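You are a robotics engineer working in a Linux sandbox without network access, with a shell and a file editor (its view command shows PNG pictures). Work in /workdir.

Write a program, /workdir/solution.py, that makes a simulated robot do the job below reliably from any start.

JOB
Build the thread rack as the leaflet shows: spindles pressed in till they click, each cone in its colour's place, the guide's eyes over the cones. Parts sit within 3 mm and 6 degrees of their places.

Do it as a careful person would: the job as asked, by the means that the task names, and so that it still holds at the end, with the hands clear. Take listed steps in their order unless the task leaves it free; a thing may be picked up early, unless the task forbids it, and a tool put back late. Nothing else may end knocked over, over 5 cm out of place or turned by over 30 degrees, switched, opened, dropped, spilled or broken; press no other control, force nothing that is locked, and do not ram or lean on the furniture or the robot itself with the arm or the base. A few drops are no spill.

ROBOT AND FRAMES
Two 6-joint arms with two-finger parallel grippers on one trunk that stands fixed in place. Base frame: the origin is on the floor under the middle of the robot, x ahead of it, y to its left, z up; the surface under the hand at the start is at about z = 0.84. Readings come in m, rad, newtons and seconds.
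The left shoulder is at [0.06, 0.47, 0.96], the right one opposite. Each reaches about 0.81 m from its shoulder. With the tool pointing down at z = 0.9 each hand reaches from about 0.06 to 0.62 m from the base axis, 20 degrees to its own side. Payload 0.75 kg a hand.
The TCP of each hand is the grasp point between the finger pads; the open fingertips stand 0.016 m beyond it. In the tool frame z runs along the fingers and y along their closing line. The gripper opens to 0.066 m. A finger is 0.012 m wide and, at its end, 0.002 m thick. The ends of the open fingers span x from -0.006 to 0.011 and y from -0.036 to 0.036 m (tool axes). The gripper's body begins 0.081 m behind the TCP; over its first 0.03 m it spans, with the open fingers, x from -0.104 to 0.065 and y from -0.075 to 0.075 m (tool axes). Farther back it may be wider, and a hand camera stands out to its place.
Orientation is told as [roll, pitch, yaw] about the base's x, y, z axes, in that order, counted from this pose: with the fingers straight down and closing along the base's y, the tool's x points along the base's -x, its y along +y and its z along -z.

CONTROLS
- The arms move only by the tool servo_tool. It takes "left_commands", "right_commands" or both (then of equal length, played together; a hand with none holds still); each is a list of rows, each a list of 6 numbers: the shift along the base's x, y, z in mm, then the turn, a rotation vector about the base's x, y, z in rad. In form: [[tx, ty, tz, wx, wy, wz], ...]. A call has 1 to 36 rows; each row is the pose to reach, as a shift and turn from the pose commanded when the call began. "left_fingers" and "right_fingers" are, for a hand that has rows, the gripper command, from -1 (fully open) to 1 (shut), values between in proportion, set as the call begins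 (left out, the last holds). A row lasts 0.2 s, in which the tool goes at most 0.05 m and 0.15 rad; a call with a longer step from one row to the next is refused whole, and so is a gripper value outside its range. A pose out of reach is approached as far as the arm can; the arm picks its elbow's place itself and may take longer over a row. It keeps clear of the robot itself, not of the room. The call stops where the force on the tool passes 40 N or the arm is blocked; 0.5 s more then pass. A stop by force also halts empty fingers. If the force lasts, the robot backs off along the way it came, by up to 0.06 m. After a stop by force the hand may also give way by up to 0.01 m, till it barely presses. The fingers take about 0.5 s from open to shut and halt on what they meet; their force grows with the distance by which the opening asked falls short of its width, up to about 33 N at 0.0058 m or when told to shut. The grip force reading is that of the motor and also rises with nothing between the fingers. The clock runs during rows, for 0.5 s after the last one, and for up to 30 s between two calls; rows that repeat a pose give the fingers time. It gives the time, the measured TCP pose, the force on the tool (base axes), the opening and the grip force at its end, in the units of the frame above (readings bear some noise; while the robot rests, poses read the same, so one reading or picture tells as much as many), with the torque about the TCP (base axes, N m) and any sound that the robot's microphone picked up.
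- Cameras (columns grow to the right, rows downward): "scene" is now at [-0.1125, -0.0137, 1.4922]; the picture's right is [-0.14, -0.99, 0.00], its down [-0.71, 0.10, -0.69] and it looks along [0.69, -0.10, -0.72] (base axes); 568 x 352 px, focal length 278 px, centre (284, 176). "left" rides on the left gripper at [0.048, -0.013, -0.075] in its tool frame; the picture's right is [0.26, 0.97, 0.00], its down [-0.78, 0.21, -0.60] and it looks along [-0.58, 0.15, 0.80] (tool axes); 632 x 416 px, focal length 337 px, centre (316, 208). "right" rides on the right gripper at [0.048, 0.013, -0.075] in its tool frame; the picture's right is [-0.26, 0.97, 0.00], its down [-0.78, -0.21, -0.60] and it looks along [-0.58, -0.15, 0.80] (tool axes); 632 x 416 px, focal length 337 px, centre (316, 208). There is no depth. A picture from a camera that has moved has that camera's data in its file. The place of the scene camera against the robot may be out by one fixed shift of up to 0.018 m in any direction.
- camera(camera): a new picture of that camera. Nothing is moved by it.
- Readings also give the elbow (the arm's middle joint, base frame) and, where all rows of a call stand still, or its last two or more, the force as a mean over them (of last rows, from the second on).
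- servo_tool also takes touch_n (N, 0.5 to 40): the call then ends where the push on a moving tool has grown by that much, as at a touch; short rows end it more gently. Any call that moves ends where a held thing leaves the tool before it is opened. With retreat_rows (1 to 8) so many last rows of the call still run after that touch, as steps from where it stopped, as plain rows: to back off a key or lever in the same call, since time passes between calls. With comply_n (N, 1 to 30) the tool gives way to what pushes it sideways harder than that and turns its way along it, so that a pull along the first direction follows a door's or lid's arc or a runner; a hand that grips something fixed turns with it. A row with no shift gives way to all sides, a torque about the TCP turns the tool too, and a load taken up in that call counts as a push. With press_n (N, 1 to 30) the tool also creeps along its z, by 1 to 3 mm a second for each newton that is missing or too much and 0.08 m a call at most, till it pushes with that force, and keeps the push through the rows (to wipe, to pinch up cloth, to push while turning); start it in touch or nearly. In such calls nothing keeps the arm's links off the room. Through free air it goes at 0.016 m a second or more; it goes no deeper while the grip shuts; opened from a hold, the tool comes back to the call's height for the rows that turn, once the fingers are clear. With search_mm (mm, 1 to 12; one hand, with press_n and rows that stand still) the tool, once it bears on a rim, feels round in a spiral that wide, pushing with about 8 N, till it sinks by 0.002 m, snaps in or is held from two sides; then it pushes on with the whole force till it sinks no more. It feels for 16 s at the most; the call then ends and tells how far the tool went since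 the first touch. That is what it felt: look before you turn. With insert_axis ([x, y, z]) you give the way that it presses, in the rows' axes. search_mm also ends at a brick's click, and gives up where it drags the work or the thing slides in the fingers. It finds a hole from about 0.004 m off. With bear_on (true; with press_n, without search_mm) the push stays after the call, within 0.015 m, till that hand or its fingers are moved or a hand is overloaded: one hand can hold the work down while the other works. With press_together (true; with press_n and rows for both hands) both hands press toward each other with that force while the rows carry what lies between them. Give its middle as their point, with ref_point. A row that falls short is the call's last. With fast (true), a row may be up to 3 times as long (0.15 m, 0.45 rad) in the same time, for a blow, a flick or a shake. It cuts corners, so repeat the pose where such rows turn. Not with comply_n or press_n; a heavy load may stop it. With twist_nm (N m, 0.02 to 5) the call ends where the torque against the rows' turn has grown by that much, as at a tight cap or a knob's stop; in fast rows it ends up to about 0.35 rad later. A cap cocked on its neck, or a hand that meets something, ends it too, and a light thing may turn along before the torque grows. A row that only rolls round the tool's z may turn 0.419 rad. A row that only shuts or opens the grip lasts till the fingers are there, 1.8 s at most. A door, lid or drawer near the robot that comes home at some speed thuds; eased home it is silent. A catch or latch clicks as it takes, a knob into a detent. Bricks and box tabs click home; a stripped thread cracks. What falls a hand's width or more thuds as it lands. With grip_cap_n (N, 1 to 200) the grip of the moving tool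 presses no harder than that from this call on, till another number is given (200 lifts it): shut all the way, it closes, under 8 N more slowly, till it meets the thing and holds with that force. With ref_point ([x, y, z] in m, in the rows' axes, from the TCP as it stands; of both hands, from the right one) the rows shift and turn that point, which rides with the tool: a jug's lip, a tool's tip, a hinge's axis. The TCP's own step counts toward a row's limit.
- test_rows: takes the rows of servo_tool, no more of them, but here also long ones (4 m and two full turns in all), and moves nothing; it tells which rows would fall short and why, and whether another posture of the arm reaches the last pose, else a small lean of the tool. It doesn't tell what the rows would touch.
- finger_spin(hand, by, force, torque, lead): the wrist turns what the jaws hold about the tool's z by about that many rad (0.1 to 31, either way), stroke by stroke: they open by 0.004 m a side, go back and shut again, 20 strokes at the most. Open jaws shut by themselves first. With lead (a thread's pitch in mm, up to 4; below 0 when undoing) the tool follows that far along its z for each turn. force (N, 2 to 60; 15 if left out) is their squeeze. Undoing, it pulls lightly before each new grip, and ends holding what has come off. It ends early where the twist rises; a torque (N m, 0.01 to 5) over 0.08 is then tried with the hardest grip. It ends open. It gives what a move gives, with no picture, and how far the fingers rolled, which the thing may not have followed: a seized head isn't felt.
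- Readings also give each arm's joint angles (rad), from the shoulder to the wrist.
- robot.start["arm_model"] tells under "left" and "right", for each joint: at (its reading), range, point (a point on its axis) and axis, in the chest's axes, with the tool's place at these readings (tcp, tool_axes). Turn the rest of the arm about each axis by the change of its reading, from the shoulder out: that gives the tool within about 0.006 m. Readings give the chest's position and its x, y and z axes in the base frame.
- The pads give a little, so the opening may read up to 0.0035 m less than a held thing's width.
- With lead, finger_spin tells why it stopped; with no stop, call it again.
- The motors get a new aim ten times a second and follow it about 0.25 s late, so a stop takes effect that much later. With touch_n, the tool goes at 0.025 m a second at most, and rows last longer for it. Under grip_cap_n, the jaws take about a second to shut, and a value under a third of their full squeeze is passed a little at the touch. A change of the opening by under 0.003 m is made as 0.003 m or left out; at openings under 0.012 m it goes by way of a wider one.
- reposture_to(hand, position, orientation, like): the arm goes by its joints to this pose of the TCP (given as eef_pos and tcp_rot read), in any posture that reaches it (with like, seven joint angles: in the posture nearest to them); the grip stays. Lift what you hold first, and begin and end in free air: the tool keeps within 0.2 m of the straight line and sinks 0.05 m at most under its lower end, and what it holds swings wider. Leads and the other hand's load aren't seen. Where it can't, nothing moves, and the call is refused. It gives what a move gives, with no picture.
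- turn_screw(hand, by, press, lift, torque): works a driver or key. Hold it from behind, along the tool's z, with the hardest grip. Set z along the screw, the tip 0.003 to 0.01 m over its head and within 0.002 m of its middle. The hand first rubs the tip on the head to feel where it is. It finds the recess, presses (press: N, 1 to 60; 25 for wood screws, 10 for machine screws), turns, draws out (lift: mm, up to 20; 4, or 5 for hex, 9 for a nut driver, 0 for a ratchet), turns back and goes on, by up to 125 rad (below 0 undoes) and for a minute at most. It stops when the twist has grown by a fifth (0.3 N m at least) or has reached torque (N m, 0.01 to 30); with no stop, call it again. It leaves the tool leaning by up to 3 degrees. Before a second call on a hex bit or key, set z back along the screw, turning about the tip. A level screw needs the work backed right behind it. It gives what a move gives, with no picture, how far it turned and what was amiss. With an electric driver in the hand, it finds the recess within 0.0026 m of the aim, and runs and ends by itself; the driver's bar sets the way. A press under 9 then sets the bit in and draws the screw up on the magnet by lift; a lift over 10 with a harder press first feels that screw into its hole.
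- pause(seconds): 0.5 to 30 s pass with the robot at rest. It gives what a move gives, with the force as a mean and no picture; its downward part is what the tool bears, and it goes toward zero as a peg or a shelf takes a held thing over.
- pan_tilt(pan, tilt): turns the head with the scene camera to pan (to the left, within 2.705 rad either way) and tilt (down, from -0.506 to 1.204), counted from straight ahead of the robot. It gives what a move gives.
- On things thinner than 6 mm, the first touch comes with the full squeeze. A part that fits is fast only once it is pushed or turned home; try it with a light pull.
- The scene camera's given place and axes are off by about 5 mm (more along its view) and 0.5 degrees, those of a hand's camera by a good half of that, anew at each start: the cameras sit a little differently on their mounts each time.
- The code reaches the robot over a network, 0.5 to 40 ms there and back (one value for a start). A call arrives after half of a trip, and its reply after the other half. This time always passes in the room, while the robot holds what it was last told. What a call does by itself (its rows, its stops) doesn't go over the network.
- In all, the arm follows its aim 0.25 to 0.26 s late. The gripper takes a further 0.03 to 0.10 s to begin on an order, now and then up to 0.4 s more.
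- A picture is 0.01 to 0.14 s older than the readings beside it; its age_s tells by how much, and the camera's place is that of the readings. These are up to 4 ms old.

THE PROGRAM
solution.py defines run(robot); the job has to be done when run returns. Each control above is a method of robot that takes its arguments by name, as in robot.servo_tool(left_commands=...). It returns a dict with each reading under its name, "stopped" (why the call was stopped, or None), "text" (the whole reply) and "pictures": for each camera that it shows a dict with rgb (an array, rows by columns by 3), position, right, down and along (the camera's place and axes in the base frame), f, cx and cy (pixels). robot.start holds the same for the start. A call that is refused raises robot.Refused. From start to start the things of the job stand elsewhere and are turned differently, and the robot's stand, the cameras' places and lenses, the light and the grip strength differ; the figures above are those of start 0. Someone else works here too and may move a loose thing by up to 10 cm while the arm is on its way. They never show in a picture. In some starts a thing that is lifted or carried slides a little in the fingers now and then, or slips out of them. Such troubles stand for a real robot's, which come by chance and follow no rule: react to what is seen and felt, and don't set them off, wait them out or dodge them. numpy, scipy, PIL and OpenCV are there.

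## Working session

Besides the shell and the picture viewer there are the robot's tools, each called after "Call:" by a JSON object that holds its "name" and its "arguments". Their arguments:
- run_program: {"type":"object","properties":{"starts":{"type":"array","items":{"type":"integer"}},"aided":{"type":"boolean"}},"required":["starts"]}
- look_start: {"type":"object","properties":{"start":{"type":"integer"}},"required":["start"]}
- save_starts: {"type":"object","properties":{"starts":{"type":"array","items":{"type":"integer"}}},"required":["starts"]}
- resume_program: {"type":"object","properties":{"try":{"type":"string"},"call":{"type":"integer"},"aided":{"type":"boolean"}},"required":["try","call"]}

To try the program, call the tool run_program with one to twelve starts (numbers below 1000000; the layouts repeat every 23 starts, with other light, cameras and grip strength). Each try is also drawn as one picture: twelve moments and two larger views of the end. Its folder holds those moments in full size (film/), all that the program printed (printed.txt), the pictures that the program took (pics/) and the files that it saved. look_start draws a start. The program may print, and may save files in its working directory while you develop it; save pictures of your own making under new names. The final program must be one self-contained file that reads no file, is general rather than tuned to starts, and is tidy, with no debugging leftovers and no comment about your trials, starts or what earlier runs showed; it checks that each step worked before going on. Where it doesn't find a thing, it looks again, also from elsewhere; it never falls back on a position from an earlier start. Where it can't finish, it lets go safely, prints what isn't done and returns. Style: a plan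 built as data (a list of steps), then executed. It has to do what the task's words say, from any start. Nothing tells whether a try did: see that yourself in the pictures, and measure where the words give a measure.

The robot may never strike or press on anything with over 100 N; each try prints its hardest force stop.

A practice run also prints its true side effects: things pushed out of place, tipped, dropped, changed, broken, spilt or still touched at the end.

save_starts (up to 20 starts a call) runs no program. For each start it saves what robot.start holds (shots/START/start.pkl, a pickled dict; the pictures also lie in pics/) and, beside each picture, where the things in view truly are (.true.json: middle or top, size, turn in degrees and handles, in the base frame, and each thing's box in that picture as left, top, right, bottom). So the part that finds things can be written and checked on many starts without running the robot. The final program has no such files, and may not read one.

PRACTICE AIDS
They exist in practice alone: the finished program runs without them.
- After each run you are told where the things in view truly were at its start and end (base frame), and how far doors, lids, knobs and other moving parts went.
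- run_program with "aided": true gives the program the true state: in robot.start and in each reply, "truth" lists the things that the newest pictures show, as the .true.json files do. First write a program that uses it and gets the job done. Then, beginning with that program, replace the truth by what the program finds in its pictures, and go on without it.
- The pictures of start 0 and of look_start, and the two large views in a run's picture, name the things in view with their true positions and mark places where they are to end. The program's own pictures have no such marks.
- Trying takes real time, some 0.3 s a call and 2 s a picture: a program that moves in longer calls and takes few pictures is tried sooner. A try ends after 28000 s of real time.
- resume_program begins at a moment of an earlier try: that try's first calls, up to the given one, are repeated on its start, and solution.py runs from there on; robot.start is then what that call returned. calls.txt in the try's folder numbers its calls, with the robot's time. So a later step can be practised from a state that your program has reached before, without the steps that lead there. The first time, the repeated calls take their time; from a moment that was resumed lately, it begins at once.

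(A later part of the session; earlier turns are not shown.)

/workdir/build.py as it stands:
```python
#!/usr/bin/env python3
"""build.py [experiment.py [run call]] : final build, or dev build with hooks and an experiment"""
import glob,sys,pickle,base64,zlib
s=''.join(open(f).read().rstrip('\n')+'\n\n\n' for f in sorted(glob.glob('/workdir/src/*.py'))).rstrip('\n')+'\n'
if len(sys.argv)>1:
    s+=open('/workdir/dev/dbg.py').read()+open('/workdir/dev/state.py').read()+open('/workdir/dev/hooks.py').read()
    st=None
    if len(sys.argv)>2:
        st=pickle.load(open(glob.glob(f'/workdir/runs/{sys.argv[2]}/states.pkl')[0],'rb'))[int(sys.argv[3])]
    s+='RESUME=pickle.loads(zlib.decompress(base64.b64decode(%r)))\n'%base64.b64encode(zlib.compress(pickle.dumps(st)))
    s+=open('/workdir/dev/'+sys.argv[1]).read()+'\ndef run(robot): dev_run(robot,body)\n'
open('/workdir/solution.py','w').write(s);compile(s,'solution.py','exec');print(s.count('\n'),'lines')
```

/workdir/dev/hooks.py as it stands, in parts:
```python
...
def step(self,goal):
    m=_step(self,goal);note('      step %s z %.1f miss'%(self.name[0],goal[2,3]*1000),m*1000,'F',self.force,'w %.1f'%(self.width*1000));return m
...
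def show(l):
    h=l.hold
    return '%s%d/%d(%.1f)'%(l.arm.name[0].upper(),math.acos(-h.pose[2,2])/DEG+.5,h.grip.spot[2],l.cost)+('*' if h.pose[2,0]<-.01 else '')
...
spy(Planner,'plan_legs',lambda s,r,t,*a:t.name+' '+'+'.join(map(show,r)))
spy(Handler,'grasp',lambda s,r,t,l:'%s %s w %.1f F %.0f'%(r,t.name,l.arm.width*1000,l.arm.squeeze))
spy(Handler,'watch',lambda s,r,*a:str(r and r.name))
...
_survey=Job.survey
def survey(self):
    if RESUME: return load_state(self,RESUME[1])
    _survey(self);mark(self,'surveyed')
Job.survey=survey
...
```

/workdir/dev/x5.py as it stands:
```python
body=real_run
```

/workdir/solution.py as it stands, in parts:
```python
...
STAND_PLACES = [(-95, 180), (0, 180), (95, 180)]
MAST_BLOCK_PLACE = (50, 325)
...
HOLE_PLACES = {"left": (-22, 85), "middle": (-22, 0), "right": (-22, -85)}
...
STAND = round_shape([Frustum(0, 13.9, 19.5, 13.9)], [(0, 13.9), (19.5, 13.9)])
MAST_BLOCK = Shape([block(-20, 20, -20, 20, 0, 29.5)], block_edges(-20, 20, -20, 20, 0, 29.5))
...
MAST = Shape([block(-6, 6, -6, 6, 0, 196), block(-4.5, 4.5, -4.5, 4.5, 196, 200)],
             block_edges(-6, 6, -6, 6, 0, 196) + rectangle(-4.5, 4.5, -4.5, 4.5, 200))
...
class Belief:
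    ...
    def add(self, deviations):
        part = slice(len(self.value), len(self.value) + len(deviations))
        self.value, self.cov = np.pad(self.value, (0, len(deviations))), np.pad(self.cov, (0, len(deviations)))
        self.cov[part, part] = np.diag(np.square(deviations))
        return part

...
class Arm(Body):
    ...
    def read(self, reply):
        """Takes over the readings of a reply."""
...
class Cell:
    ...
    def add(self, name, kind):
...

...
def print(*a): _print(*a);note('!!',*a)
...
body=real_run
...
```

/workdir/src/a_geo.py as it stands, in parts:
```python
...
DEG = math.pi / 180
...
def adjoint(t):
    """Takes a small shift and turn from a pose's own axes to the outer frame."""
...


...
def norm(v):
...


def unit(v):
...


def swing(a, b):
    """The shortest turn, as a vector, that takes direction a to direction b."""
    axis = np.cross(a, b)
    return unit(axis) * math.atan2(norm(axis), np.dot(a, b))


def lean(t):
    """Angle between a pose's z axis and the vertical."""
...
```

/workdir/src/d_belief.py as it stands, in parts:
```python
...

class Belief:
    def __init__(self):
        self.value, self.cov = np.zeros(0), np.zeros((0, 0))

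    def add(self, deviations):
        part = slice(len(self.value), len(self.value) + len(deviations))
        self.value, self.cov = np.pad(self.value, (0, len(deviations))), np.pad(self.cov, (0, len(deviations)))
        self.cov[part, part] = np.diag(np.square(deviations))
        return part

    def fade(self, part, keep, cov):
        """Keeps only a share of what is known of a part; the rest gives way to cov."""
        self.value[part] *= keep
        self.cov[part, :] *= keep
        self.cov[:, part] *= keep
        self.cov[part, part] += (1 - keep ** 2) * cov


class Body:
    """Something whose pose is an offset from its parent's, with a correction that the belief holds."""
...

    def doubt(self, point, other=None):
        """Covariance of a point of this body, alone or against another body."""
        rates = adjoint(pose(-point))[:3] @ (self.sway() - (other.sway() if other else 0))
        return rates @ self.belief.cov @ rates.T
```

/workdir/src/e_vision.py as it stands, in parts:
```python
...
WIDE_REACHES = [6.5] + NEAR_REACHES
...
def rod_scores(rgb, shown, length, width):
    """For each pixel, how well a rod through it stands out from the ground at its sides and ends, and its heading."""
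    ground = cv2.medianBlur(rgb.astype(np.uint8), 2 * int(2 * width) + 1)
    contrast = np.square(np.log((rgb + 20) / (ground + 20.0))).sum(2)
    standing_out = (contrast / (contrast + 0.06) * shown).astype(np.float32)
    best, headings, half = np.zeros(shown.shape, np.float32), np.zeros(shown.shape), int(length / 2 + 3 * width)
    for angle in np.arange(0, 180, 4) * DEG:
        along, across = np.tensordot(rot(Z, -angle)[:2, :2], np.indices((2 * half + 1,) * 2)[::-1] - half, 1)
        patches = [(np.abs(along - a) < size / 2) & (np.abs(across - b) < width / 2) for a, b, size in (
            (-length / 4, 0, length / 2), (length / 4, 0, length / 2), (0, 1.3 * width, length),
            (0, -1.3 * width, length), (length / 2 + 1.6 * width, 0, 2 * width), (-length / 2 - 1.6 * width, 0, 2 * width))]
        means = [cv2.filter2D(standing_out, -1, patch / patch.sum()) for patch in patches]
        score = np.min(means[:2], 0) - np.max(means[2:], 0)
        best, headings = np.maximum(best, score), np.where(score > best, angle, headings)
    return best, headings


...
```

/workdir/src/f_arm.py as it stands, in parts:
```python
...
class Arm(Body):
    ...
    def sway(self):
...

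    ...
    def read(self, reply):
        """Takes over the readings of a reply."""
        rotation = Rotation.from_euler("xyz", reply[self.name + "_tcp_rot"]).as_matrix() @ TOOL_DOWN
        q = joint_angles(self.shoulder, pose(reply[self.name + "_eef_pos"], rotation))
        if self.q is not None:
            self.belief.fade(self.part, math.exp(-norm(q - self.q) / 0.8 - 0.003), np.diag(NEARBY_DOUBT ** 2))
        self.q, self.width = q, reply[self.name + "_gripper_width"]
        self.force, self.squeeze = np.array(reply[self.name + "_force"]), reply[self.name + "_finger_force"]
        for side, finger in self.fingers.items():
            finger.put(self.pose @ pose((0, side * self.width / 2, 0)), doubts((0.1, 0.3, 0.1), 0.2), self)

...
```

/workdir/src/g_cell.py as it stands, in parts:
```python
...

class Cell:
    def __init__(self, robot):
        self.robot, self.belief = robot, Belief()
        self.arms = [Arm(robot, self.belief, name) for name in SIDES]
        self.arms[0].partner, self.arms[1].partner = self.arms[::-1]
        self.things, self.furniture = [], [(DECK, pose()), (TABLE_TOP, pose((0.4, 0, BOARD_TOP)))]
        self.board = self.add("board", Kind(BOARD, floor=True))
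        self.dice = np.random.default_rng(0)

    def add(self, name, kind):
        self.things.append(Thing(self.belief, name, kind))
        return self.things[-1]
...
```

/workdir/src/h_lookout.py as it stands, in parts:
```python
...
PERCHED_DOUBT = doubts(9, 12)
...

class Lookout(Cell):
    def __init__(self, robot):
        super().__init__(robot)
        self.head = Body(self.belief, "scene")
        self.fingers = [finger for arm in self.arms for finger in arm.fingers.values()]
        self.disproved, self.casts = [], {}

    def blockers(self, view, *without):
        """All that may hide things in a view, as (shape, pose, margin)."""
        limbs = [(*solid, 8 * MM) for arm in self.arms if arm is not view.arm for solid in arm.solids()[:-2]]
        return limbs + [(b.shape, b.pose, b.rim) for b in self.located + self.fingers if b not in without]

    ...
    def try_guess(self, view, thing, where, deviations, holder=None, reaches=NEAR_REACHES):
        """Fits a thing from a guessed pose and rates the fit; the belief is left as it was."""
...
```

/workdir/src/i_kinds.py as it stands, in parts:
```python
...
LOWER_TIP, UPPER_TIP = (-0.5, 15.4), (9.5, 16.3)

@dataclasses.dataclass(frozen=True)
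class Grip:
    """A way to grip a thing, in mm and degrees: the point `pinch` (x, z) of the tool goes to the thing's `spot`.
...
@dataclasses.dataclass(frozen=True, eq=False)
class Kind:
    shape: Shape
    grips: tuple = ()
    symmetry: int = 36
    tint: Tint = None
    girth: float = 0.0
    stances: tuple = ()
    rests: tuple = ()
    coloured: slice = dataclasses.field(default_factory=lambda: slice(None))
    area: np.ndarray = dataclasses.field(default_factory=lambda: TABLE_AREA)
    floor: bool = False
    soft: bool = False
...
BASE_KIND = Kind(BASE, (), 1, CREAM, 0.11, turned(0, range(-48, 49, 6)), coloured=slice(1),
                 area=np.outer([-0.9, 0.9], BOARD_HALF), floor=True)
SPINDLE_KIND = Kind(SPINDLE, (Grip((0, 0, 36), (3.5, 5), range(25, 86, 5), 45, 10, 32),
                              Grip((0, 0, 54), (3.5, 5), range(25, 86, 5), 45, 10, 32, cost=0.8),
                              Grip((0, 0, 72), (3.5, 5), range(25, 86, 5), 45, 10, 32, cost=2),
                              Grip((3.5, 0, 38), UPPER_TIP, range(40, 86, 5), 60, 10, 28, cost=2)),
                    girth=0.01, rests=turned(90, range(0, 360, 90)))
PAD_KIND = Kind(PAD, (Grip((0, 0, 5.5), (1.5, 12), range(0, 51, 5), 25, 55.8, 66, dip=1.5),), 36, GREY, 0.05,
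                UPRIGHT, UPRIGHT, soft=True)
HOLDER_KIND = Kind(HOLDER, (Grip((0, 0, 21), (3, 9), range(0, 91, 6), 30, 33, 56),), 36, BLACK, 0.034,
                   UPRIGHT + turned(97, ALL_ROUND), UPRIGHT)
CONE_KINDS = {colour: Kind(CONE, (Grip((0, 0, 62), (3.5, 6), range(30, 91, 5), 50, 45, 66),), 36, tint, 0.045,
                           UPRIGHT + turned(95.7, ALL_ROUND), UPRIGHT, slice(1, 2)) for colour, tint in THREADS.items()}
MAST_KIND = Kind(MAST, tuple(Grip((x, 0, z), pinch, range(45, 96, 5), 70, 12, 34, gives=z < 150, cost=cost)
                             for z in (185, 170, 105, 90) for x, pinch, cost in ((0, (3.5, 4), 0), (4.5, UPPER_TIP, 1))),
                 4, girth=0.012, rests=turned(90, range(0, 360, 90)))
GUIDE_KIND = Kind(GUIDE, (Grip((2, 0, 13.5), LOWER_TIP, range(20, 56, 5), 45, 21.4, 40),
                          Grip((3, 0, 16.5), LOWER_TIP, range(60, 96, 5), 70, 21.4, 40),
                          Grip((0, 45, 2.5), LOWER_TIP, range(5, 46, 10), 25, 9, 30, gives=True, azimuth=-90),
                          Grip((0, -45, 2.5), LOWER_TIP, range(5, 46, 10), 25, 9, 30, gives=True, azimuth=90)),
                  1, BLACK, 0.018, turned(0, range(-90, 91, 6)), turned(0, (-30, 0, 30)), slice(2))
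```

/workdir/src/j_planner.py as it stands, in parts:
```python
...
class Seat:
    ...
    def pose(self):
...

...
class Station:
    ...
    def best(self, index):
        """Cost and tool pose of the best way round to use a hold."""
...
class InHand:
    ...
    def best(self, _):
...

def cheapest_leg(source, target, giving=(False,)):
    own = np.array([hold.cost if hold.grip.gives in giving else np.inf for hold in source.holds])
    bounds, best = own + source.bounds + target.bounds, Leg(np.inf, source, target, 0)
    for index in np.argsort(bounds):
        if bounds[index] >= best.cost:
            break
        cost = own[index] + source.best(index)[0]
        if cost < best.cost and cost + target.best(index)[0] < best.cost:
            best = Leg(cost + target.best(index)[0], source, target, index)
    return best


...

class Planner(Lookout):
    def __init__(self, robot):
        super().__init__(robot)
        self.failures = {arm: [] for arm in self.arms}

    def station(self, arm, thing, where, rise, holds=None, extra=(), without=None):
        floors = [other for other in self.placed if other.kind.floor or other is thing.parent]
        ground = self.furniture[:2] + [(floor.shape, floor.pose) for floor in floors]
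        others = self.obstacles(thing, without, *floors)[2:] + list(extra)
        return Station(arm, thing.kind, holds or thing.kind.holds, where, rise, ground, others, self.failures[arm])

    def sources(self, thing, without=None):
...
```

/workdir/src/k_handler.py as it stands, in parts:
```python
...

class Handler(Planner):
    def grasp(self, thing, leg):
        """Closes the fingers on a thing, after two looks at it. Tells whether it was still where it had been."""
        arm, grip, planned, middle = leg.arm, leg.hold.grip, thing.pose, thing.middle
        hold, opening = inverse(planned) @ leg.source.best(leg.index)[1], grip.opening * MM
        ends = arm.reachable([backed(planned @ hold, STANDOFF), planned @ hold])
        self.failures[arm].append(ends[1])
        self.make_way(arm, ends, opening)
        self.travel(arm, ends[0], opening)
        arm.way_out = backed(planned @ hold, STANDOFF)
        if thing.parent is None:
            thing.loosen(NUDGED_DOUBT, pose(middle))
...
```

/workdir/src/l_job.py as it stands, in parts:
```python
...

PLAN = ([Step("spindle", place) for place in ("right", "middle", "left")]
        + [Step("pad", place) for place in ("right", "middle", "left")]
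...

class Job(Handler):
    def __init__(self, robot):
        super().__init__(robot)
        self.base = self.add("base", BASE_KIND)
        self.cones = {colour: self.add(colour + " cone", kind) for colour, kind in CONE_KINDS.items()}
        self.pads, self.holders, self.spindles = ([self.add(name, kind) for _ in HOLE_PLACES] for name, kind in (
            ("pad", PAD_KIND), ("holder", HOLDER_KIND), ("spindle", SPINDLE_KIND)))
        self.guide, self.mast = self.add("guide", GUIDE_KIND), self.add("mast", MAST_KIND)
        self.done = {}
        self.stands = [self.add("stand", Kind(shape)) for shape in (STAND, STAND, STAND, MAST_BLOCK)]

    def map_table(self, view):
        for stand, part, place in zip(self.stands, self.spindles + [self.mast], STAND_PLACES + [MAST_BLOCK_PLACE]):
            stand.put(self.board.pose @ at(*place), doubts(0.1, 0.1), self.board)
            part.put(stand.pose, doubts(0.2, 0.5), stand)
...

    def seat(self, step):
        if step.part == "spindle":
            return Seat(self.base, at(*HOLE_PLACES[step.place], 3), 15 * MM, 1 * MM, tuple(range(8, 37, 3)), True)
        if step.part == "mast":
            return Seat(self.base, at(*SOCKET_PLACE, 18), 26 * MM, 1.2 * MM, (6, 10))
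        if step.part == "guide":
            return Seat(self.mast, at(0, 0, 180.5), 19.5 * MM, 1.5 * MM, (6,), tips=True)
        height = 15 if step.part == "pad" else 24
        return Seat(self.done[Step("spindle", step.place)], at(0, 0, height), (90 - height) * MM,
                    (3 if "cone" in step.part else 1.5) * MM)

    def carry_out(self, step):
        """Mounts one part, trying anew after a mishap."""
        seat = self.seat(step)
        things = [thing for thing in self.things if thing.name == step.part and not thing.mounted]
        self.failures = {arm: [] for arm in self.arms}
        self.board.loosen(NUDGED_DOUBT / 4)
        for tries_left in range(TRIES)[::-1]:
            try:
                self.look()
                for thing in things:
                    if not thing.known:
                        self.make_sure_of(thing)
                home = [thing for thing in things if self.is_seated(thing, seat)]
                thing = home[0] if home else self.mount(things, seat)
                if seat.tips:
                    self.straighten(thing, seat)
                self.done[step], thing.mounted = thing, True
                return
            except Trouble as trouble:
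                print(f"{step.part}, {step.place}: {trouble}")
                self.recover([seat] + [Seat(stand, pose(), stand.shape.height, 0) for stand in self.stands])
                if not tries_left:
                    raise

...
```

```bash
cd /workdir && grep -n '== call' runs/031_start41/detail.txt | tail -4; grep -n '== call' runs/031_start47/detail.txt | tail -4; grep -n '== call' runs/031_start50/detail.txt | tail -3; grep -n '== call' runs/031_start59/detail.txt | tail -3; df -h /workdir | tail -1; ls
```

```text
506:== call 567 t=929 yellow cone middle [-0.1 -0.  -0.2]
549:== call 615 t=989 blue cone right [-0.  -0.5  0.1]
605:== call 679 t=1079 mast socket [ 0.2 -0.2  0.8]
644:== call 727 t=1157 guide socket [0.2 0.1 1.1]
559:== call 629 t=1258 yellow cone middle [-1.   0.2 -0.2]
603:== call 674 t=1310 blue cone right [-0.4 -0.1 -0.1]
837:== call 925 t=1659 mast socket [-0.3  0.   0.6]
885:== call 975 t=1732 guide socket [ 0.4 -0.1  0.9]
696:== call 776 t=1426 blue cone right [ 0.1  0.2 -0.2]
741:== call 826 t=1490 mast socket [ 0.1 -0.2  0.2]
793:== call 886 t=1586 guide socket [-0.1  0.1  1.1]
564:== call 629 t=1052 blue cone right [-0.1 -0.1  0.1]
616:== call 689 t=1136 mast socket [-0.   0.2  0.7]
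655:== call 736 t=1209 guide socket [ 0.3 -0.2  1.1]
/dev/vda        252G  8.4G   73G  11% /
bak
build.py
dev
lk.py
mont.py
ov.py
pics
runs
shots
solution.py
src
start0
v
zoom.py
```

```bash
cd /workdir && cp -r src bak/src031c && ./build.py x5.py 031_start41 679 && head -3 runs/031_start41/calls.txt && sed -n '679,682p' runs/031_start41/calls.txt | cut -c1-200
```

```text
2479 lines
1 0.8 s reposture_to
2 2.5 s servo_tool
3 5.4 s servo_tool
679 1079.2 s camera
680 1080.6 s camera
681 1086.8 s servo_tool
682 1088.7 s servo_tool
```

Call:
{"name": "resume_program", "arguments": {"try": "031_start41", "call": 679, "aided": true}}

```text
start 41: the program ran to its end; ended at 1181 s after 51 calls; force stops 0; side effects: none; picture: runs/032_start41/film.png
truly, at the start (base frame, m): cone pad middle [0.327, 0.207, 0.855], turned -98.0 degrees; cone holder middle [0.319, -0.236, 0.869], turned -2.0 degrees; cone pad middle [0.409, 0.267, 0.855], turned -28.0 degrees; cone holder middle [0.42, -0.27, 0.869], turned -104.0 degrees; cone pad middle [0.594, 0.167, 0.855], turned 69.0 degrees; cone holder middle [0.58, -0.273, 0.869], turned -168.0 degrees; cone of thread middle [0.555, -0.37, 0.904], turned -90.0 degrees; cone of thread middle [0.379, -0.428, 0.904], turned -123.0 degrees; cone of thread middle [0.342, -0.344, 0.904], turned -88.0 degrees; square mast middle [0.51, 0.235, 0.951], turned -90.0 degrees; thread guide middle [0.374, -0.09, 0.862], turned -90.0 degrees; spindle middle [0.365, 0.09, 0.896], turned -90.0 degrees; spindle middle [0.46, 0.09, 0.896], turned -90.0 degrees; spindle middle [0.555, 0.09, 0.896], turned -90.0 degrees; thread kit board middle [0.46, -0.09, 0.86], turned -90.0 degrees; thread rack base middle [0.525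, -0.09, 0.873], turned -90.0 degrees
truly, at the end (base frame, m): cone pad middle [0.503, -0.175, 0.873], turned -97.0 degrees; cone pad middle [0.503, -0.09, 0.873], turned -77.0 degrees; cone pad middle [0.503, -0.005, 0.873], turned -40.0 degrees; cone of thread middle [0.503, -0.006, 0.931], turned 168.0 degrees; cone of thread middle [0.503, -0.09, 0.931], turned -136.0 degrees; cone of thread middle [0.503, -0.176, 0.931], turned 107.0 degrees; square mast middle [0.567, -0.09, 0.969], turned -1.0 degrees; thread guide middle [0.536, -0.089, 1.06], turned -91.0 degrees
The thread rack is built.
calls 52 pics 11 t 1180.8 real 220
```

```bash
cd /workdir && cut -c1-220 runs/032_start41/detail.txt | tail -45
```

```text
#1 look head 1.8s boa95/141 bas81/61[1 3 0] yel81/70[2 3 0] blu85/102[2 3 0] pad78/35[2 2 0] gui90/131[2 2 0] mas77/77[2 3 0] 
  > plan_legs #1 0.0s guide R50/13(1.7)
#8 look right 1.6s bas71/93[1 3 0] pad95/39[1 3 1] gui81/343[2 2 0] fin86/78 fin96/78 
#10 look right 1.5s bas62/97[2 3 0] pad92/41[1 3 1] gui72/287[2 2 0] fin87/78 fin92/78 
      step r z 883.6 miss [ 1.6 -0.4  0.7] F [-3.3 -5.3  1.4] w 40.0
      step r z 880.7 miss [ 1.4 -0.4  0.6] F [-3.1 -5.8  1.7] w 40.0
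      step r z 877.9 miss [ 1.7 -1.   0.6] F [-2.8 -5.   1.8] w 40.0
      step r z 875.0 miss [ 1.7 -0.6  0.4] F [-2.6 -5.8  2.3] w 40.0
  > grasp #15 44.5s True guide w 21.2 F 23
      step r z 880.0 miss [ 0.4  0.2 -2.2] F [ 0.1  1.8 -4.3] w 21.2
      step r z 885.0 miss [-0.   0.4 -0.6] F [-0.4 -1.1 -5.2] w 21.2
#19 look right 2.1s bas75/142[2 3 0] red81/50[1 3 0] yel96/13[2 3 0] pad89/51[1 2 3] pad82/71[1 3 1] gui77/199[1 2 0] fin61/76 fin90/65 
  > plan_legs #19 0.0s guide R51/13(0.9)
  > watch #23 15.6s left
#24 look right 2.2s bas81/91[2 3 0] red86/48[1 3 0] yel82/139[2 3 0] pad70/60[1 3 1] gui83/202[2 3 0] mas83/76[2 3 0] fin61/76 fin92/65 
#25 look left 6.7s boa91/102 bas79/229[1 3 0] red89/228[1 3 0] yel89/192[1 3 0] blu90/173[2 3 0] pad90/50[2 3 1] pad78/18[1 3 1] pad87/39[2 2 0] gui76/196[2 3 -1] mas91/184[2 3 0] fin93/78 fin94/74 fin91/32 fin77/40 
      step r z 1108.6 miss [ 1.  -0.5  4.5] F [0.8 2.8 3.1] w 21.2
      step r z 1104.5 miss [ 1.6 -1.1  0.7] F [ -9.5 -10.   -5.1] w 21.2
      step r z 1100.4 miss [ 0.6  0.1 -2.4] F [1.  0.1 0.9] w 21.2
#29 look left 2.8s boa88/91 bas79/231[1 3 0] red89/235[1 3 0] yel91/198[1 3 0] blu89/135[2 3 0] pad94/50[2 3 1] pad79/15[1 3 1] pad91/36[2 2 0] gui76/200[2 2 -1] mas90/176[2 3 0] fin93/78 fin94/74 fin98/31 fin74/39 
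      step r z 1098.4 miss [ 0.1  1.  -2.3] F [5.9 6.4 4.4] w 21.2
      step r z 1096.6 miss [-0.1  0.   3.4] F [-0.4 -1.  -0.4] w 21.2
      step r z 1094.8 miss [0.4 0.6 1.7] F [-8.5 -9.5 -5.9] w 21.2
      step r z 1092.2 miss [ 0.9  1.4 -4.8] F [-1.3 -2.2 -4.1] w 21.2
      step r z 1089.5 miss [ 0.  -0.2 -3.9] F [10.1 11.5  4. ] w 21.2
      step r z 1086.9 miss [-0.2 -0.7 -1.6] F [11.1 11.9  4.5] w 21.2
      step r z 1084.3 miss [ 0.1 -0.3 -1. ] F [10.6 11.8  4.3] w 21.2
      step r z 1081.6 miss [ 0.6  0.1 -0.1] F [10.7 12.4  3.4] w 21.2
#38 look right 2.6s bas85/85[1 3 0] red88/38[1 3 0] yel85/144[1 3 0] pad70/14[2 3 1] pad61/51[1 3 1] gui83/198[2 3 0] mas75/56[2 3 0] fin59/73 fin85/65 
#39 look left 7.1s boa93/95 bas78/222[1 3 0] red90/229[1 3 0] yel88/195[1 3 0] blu88/143[2 3 0] pad89/50[2 3 1] pad81/15[1 3 1] pad88/38[2 3 0] gui74/206[2 3 -1] mas94/142[2 3 0] fin94/78 fin93/74 fin92/33 fin76/33 
  > refit_held 0mm/2deg [2 3 -1] 00mm0.80
  > enter #39 78.9s rel [-0.1  0.2  9.4] tilt [ 0.1 -0.2 -0. ] sd [0.3 0.5 0.3]
      step r z 1077.7 miss [ 0.   0.  -4.2] F [8.6 9.  3.9] w 21.2
      step r z 1073.5 miss [-0.1  0.4 -0.9] F [10.2 10.8  3.3] w 21.2
  > push #42 6.3s 6 [-1.6 -2.   2.2] F [-4.4 -5.   0.5] 
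  > push #43 6.4s 4 [-2.6 -2.2  2.4] F [-6.6 -6.7 -1.9] 
      step r z 1074.9 miss [1.6 0.5 0.1] F [-8.  -8.4 -3.8] w 21.2
      step r z 1074.9 miss [0.5 0.2 0.1] F [-9.9 -9.7 -4.1] w 21.2
#48 look left 2.9s boa94/99 bas83/216[1 3 0] red90/228[1 3 0] yel85/175[2 3 0] blu87/141[2 3 0] pad92/49[2 3 1] pad77/15[1 3 1] pad90/36[2 3 1] gui71/281[2 2 1] mas88/131[2 3 0] fin92/78 fin90/74 fin90/43 fin54/42 
#49 look right 3.8s boa97/28 bas87/174[1 3 0] red91/106[1 3 0] yel86/184[2 3 0] pad60/64[1 4 1] gui81/335[2 3 1] mas76/84[2 3 0] fin95/78 fin95/78 
  > leave_in_seat #49 31.3s [ 0.2 -0.  -0. ]
== call 49 t=1167 guide socket [0.1 0.2 2. ]
!! The thread rack is built.
!! calls 52 pics 11 t 1180.8 real 220
```

```bash
cd /workdir && ./build.py && awk 'length>120{print FILENAME": "FNR": "length": "$0}' src/*.py; python3 -m pyflakes solution.py 2>&1 | head; python3 - <<'E'
import ast,re,collections
s=open('/workdir/solution.py').read();t=ast.parse(s)
names=set()
for n in ast.walk(t):
    if isinstance(n,(ast.FunctionDef,ast.ClassDef)): names.add(n.name)
    if isinstance(n,ast.Name) and isinstance(n.ctx,ast.Store): names.add(n.id)
    if isinstance(n,ast.Attribute) and isinstance(n.ctx,ast.Store): names.add(n.attr)
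loads=collections.Counter()
for n in ast.walk(t):
    if isinstance(n,ast.Name) and isinstance(n.ctx,ast.Load): loads[n.id]+=1
    if isinstance(n,ast.Attribute) and isinstance(n.ctx,ast.Load): loads[n.attr]+=1
print('unused:',[n for n in names if not loads[n]])
# unused parameters / locals per function
for f in ast.walk(t):
    if isinstance(f,ast.FunctionDef):
        used={n.id for n in ast.walk(f) if isinstance(n,ast.Name) and isinstance(n.ctx,ast.Load)}
        st={n.id for n in ast.walk(f) if isinstance(n,ast.Name) and isinstance(n.ctx,ast.Store)}|{a.arg for a in f.args.args}
        u=[x for x in st-used if x not in('_','self')]
        if u: print(f.name,u)
print('no docstring:',[f.name for f in ast.walk(t) if isinstance(f,(ast.FunctionDef,ast.ClassDef)) and not ast.get_docstring(f) and f.end_lineno-f.lineno>7])
E
```

```text
2350 lines
src/e_vision.py: 48: 124:             (0, -1.3 * width, length), (length / 2 + 1.6 * width, 0, 2 * width), (-length / 2 - 1.6 * width, 0, 2 * width))]
src/h_lookout.py: 244: 122:         twins = [other for other in self.located if other.kind is kind and norm(other.middle - middle) < 0.7 * kind.girth]
src/h_lookout.py: 256: 127:                 support, where = max((support, where), self.try_guess(view, thing, guess, PERCHED_DOUBT, reaches=WIDE_REACHES),
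src/i_kinds.py: 102: 121:                              for z in (185, 170, 105, 90) for x, pinch, cost in ((0, (3.5, 4), 0), (4.5, UPPER_TIP, 1))),
src/k_handler.py: 162: 121:         near = sorted((other for other in self.located if other.kind.grips and not other.mounted and other is not thing),
python3.13: No module named pyflakes
unused: ['swing', 'cones', 'guide', 'run', 'squeeze', 'pads', 'holders', '__dict__', '_']
no docstring: ['Ball', 'Belief', 'Cell', 'Lookout', 'Kind', 'cheapest_leg', 'Planner', 'Handler', 'Job', 'run', 'hides', '__init__', 'holds', '__init__', '__init__', 'map_table', 'survey', 'seat', 'slid']
```

```bash
cd /workdir && grep -n "\.cones\|\.pads\|\.holders\|\.guide\b\|\.spindles" dev/*.py | cut -c1-140 | head -30; python3 - <<'E'
import re
def sub(f,a,b):
    s=open(f).read();assert s.count(a)==1,(f,a,s.count(a));open(f,'w').write(s.replace(a,b))
sub('src/a_geo.py','''def swing(a, b):
    """The shortest turn, as a vector, that takes direction a to direction b."""
    axis = np.cross(a, b)
    return unit(axis) * math.atan2(norm(axis), np.dot(a, b))


''','')
sub('src/d_belief.py','''
    def doubt(self, point, other=None):
        """Covariance of a point of this body, alone or against another body."""
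        rates = adjoint(pose(-point))[:3] @ (self.sway() - (other.sway() if other else 0))
        return rates @ self.belief.cov @ rates.T
''','')
sub('src/d_belief.py','''class Belief:
''','''class Belief:
    """The values and the covariance of all corrections."""

''')
sub('src/f_arm.py','''        self.q, self.width = q, reply[self.name + "_gripper_width"]
        self.force, self.squeeze = np.array(reply[self.name + "_force"]), reply[self.name + "_finger_force"]
''','''        self.q, self.width, self.force = q, reply[self.name + "_gripper_width"], np.array(reply[self.name + "_force"])
''')
sub('src/e_vision.py','''        patches = [(np.abs(along - a) < size / 2) & (np.abs(across - b) < width / 2) for a, b, size in (
            (-length / 4, 0, length / 2), (length / 4, 0, length / 2), (0, 1.3 * width, length),
            (0, -1.3 * width, length), (length / 2 + 1.6 * width, 0, 2 * width), (-length / 2 - 1.6 * width, 0, 2 * width))]
''','''        patches = [(np.abs(along - side * a) < size / 2) & (np.abs(across - side * b) < width / 2)
                   for a, b, size in (half_rod, flank, end) for side in (-1, 1)]
''')
sub('src/e_vision.py','''    for angle in np.arange(0, 180, 4) * DEG:
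''','''    half_rod, flank, end = (length / 4, 0, length / 2), (0, 1.3 * width, length), (length / 2 + 1.6 * width, 0, 2 * width)
    for angle in np.arange(0, 180, 4) * DEG:
''')
sub('src/e_vision.py','''    half_rod, flank, end = (length / 4, 0, length / 2), (0, 1.3 * width, length), (length / 2 + 1.6 * width, 0, 2 * width)
''','''    half_rod, flank = (length / 4, 0, length / 2), (0, 1.3 * width, length)
    end = (length / 2 + 1.6 * width, 0, 2 * width)
''')
sub('src/h_lookout.py','''        twins = [other for other in self.located if other.kind is kind and norm(other.middle - middle) < 0.7 * kind.girth]
        if twins or''','''        taken = any(other.kind is kind and norm(other.middle - middle) < 0.7 * kind.girth for other in self.located)
        if taken or''')
sub('src/h_lookout.py','''                support, where = max((support, where), self.try_guess(view, thing, guess, PERCHED_DOUBT, reaches=WIDE_REACHES),
                                     key=lambda fit: fit[0])
''','''                tried = self.try_guess(view, thing, guess, PERCHED_DOUBT, reaches=WIDE_REACHES)
                support, where = max((support, where), tried, key=lambda fit: fit[0])
''')
sub('src/i_kinds.py','''MAST_KIND = Kind(MAST, tuple(Grip((x, 0, z), pinch, range(45, 96, 5), 70, 12, 34, gives=z < 150, cost=cost)
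                             for z in (185, 170, 105, 90) for x, pinch, cost in ((0, (3.5, 4), 0), (4.5, UPPER_TIP, 1))),
''','''MAST_KIND = Kind(MAST, tuple(Grip((x, 0, z), pinch, range(45, 96, 5), 70, 12, 34, gives=z < 150, cost=cost)
                             for z in (185, 170, 105, 90)
                             for x, pinch, cost in ((0, (3.5, 4), 0), (4.5, UPPER_TIP, 1))),
''')
sub('src/i_kinds.py','''class Kind:
''','''class Kind:
    """A kind of thing. It is sought in its `area` of the board by the `tint` of its `coloured` solids, in any of its
    `stances`, or else as a lying rod. It may be set down in its `rests`. Others may stand on a `floor`."""
''')
sub('src/k_handler.py','''        near = sorted((other for other in self.located if other.kind.grips and not other.mounted and other is not thing),
                      key=lambda other: norm(other.middle - thing.middle) - other.shape.height)
        for other in near[:3]:
''','''        loose = [other for other in self.located if other.kind.grips and not other.mounted and other is not thing]
        for other in sorted(loose, key=lambda other: norm(other.middle - thing.middle) - other.shape.height)[:3]:
''')
sub('src/l_job.py','''        self.base = self.add("base", BASE_KIND)
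        self.cones = {colour: self.add(colour + " cone", kind) for colour, kind in CONE_KINDS.items()}
        self.pads, self.holders, self.spindles = ([self.add(name, kind) for _ in HOLE_PLACES] for name, kind in (
            ("pad", PAD_KIND), ("holder", HOLDER_KIND), ("spindle", SPINDLE_KIND)))
        self.guide, self.mast = self.add("guide", GUIDE_KIND), self.add("mast", MAST_KIND)
        self.done = {}
        self.stands = [self.add("stand", Kind(shape)) for shape in (STAND, STAND, STAND, MAST_BLOCK)]

    def map_table(self, view):
        for stand, part, place in zip(self.stands, self.spindles + [self.mast], STAND_PLACES + [MAST_BLOCK_PLACE]):
''','''        for name, kind, count in KIT:
            for _ in range(count):
                self.add(name, kind)
        self.stands = [self.add("stand", Kind(shape)) for shape in (STAND, STAND, STAND, MAST_BLOCK)]
        (self.base,), (self.mast,), self.done = self.named("base"), self.named("mast"), {}

    def named(self, name):
        return [thing for thing in self.things if thing.name == name]

    def map_table(self, view):
        """Locates the stands on the board, with the parts in them, and then all the loose parts."""
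        standing = self.named("spindle") + [self.mast]
        for stand, part, place in zip(self.stands, standing, STAND_PLACES + [MAST_BLOCK_PLACE]):
''')
sub('src/l_job.py','''@dataclasses.dataclass(frozen=True)
class Step:''','''@dataclasses.dataclass(frozen=True)
class Step:''')
sub('src/l_job.py','''PLAN = ([Step''','''KIT = ([("base", BASE_KIND, 1)] + [(colour + " cone", kind, 1) for colour, kind in CONE_KINDS.items()]
       + [("pad", PAD_KIND, 3), ("holder", HOLDER_KIND, 3), ("spindle", SPINDLE_KIND, 3),
          ("guide", GUIDE_KIND, 1), ("mast", MAST_KIND, 1)])
PLAN = ([Step''')
sub('src/l_job.py','''        things = [thing for thing in self.things if thing.name == step.part and not thing.mounted]
''','''        things = [thing for thing in self.named(step.part) if not thing.mounted]
''')
sub('src/l_job.py','''    def survey(self):
''','''    def survey(self):
        """Finds all parts with the head, and then looks at them with both hands, which also calibrates these."""
''')
sub('src/l_job.py','''    def seat(self, step):
''','''    def seat(self, step):
        """Where the part of a step belongs."""
''')
sub('src/l_job.py','''class Job(Handler):
''','''class Job(Handler):
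    """The kit, and how far the plan has got."""

''')
sub('src/k_handler.py','''class Handler(Planner):
''','''class Handler(Planner):
    """Carries out the planner's ways, and checks each move by sight and feel."""

''')
sub('src/j_planner.py','''class Planner(Lookout):
''','''class Planner(Lookout):
    """Weighs the ways to a seat: with one hand, from hand to hand, or by way of a free spot."""

''')
sub('src/j_planner.py','''def cheapest_leg(source, target, giving=(False,)):
''','''def cheapest_leg(source, target, giving=(False,)):
    """The leg with the hold that suits both stations best."""
''')
sub('src/h_lookout.py','''class Lookout(Cell):
''','''class Lookout(Cell):
    """Keeps the belief up to what the three cameras show."""

''')
sub('src/g_cell.py','''class Cell:
''','''class Cell:
    """The arms and the things, and free ways among them."""

''')
E
cat >> dev/dbg.py <<'E'

def swing(a,b):
    axis=np.cross(a,b);return unit(axis)*math.atan2(norm(axis),np.dot(a,b))
def _doubt(self,point,other=None):
    rates=adjoint(pose(-point))[:3]@(self.sway()-(other.sway() if other else 0));return rates@self.belief.cov@rates.T
Body.doubt=_doubt
Job.cones=property(lambda s:{c:s.named(c+' cone')[0] for c in CONE_KINDS})
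Job.pads=property(lambda s:s.named('pad'));Job.holders=property(lambda s:s.named('holder'));Job.spindles=property(lambda s:s.named('spindle'));Job.guide=property(lambda s:s.named('guide')[0])
E
sed -i "s/l.arm.squeeze))/s.robot.last[l.arm.name+'_finger_force']))/" dev/hooks.py; cat dev/tw.py | head -20; cat dev/case.py | head -30; ./build.py && awk 'length>120' solution.py
```

```text
dev/hooks.py:79:spy(Handler,'leave_in_seat',lambda s,r,a,seat,o:str(seat.off_plumb(s.guide)*1000) if seat.tips else '')
dev/p1.py:3:t=j.pads[0];print([p.pose[:3,3].round(3) for p in j.pads])
dev/t4.py:5:seat=j.seat(PLAN[-1])[0];t=j.guide
dev/t5.py:3:    j=true_world(s);t=j.pads[k];a=j.arms[0]
dev/t5.py:4:    for sp in j.spindles: sp.offset=None
dev/tw.py:10:    for stand,part,place in zip(j.stands,j.spindles+[j.mast],STAND_PLACES+[MAST_BLOCK_PLACE]):
dev/tw.py:14:    g=(by('thread guide')+[dict(yaw=-90,centre=[b[0]-.086,b[1]])])[0];R_=rot(Z,(g['yaw']+90)*DEG);j.guide.put(pose(np.r_[g['cen
dev/tw.py:15:    for ts,n in((j.pads,'cone pad'),(j.holders,'cone holder'),(list(j.cones.values()),'cone of thread')):
dev/v3.py:7:    for t in j.pads:
dev/v3.py:11:        s,w2=j.try_guess(v,[t for t in j.pads if not t.mounted][0],w,d);print('  %.2f'%r,w[:3,3]*1000,'fit %.2f'%s,'plaus %.2f'
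dev/x3.py:3:    seat=Seat(j.base,at(*HOLE_PLACES['right'],4),.014);t=j.spindles[0]
dev/x6.py:4:    arm,seat=j.fetch(j.spindles,seat);t=arm.held
dev/x8.py:13:    drop(j.spindles[0],(-100,130,40),(.1,.1,0))
dev/x8.py:14:    drop(j.spindles[1],(-90,430,50))
dev/x8.py:15:    drop(j.spindles[2],(60,50,50),(.12,0,0))
dev/x8.py:17:    drop(min(j.holders,key=lambda t:t.middle[0]-9*(t.middle[0]<.33)*-1),(0,-170,90),(.2,0,0))
dev/x8.py:18:    drop(min((t for t in j.pads if t.known),key=lambda t:t.middle[0]),(30,60,110),(.1,0,0))
exec(open('/workdir/dev/lib.py').read())
class R: pass
BC={k:c for c,ks in {(.46,-.09):(0,5,6,9,10,15,16,18,21,22),(.46,-.04):(1,11),(.46,-.14):(13,17),(.46,-.19):(12,19),(.51,-.14):(2,),(.51,-.04):(3,7,8,14,20),(.51,.01):(4,)}.items() for k in ks}
def true_world(s):
    r=R();r.start=st=pickle.load(open(f'/workdir/shots/{s}/start.pkl','rb'));T={}
    for f in glob.glob(f'/workdir/shots/{s}/pics/*.true.json'):
        for x in json.load(open(f))['things']: T[x['name'],tuple(x['centre'])]=x
    by=lambda n:[x for x in T.values() if x['name']==n]
    j=Job(r);b=BC[s%23];j.board.put(pose((b[0],b[1],BOARD_TOP)),doubts(0,0))
    for stand,part,place in zip(j.stands,j.spindles+[j.mast],STAND_PLACES+[MAST_BLOCK_PLACE]):
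        stand.put(j.board.pose@at(*place),doubts(0,0),j.board);part.put(stand.pose,doubts(0,0),stand);part.depth=stand.shape.height
    j.furniture[1:]=[(TABLE_TOP,j.board.pose),(LEAFLET,j.board.pose@at(315,-17,-11))]
    j.base.put(j.board.pose@at(65,0),doubts(0,0))
    g=(by('thread guide')+[dict(yaw=-90,centre=[b[0]-.086,b[1]])])[0];R_=rot(Z,(g['yaw']+90)*DEG);j.guide.put(pose(np.r_[g['centre'][:2],BOARD_TOP]+R_@[.031,0,0],R_),doubts(0,0))
    for ts,n in((j.pads,'cone pad'),(j.holders,'cone holder'),(list(j.cones.values()),'cone of thread')):
        xs=by(n)
        if len(xs)<3: print('missing',n,s)
        for t,x in zip(ts,xs):
            R_=rot(Z,(x['yaw']+float(os.environ.get('YAW',0)))*DEG)@rot(Y,x['tilt']*DEG) if x['tilt']>45 else np.eye(3)
            t.put(j.resting(t.shape,R_,np.array(x['centre']))[0],doubts(0,0))
exec(open('/workdir/dev/lib.py').read());exec(open('/workdir/dev/state.py').read())
class Stub:
    class Refused(Exception): pass
    def camera(s,camera): return s.reply
def dec(r):
    r=dict(r);r['pictures']={c:{**p,'rgb':cv2.imdecode(p['rgb'],1)} for c,p in r['pictures'].items()};return r
class Run:
    def __init__(s,name):
        s.d=glob.glob('/workdir/runs/'+name)[0];s.name=s.d.split('/')[-1]
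        s.log=pickle.load(open(s.d+'/log.pkl','rb'));s.looks=pickle.load(open(s.d+'/looks.pkl','rb')) if os.path.exists(s.d+'/looks.pkl') else {}
        s.marks=pickle.load(open(s.d+'/states.pkl','rb'))
    def job(s,n,st=None):
        r=Stub();r.start=s.log[0][2];j=Job(r);name=None
        if st is None: name,st=s.looks[n];r.reply=dec(s.log[n][2])
        load_state(j,{**st,'c':st['c'].astype(float)});j.truth=s.log[n][2].get('truth') or []
        return j,{a.name:a for a in j.arms}.get(name)
def line(j,v,least=12):
    def terr(t):
        e=truth_error(t,j.truth) if isinstance(t,Thing) else None
        return '' if e is None else '[far]' if norm(e[0])>60 else str(e[0].round().astype(int)).replace('  ',' ').replace('[ ','[')
    return ' '.join('%s%d/%d%s'%(t.name[:3],100*v.sights[t][0],v.sights[t][1],terr(t)) for t in j.things+j.fingers if v.sights.get(t,(0,0))[1]>=least and t.name!='stand')+' '+' '.join('-'+t.name[:3] for t in j.things if not t.known)
2362 lines
```

```bash
cd /workdir && ./build.py x5.py && rm -rf bak/src033 && cp -r src bak/src033
```

```text
2499 lines
```

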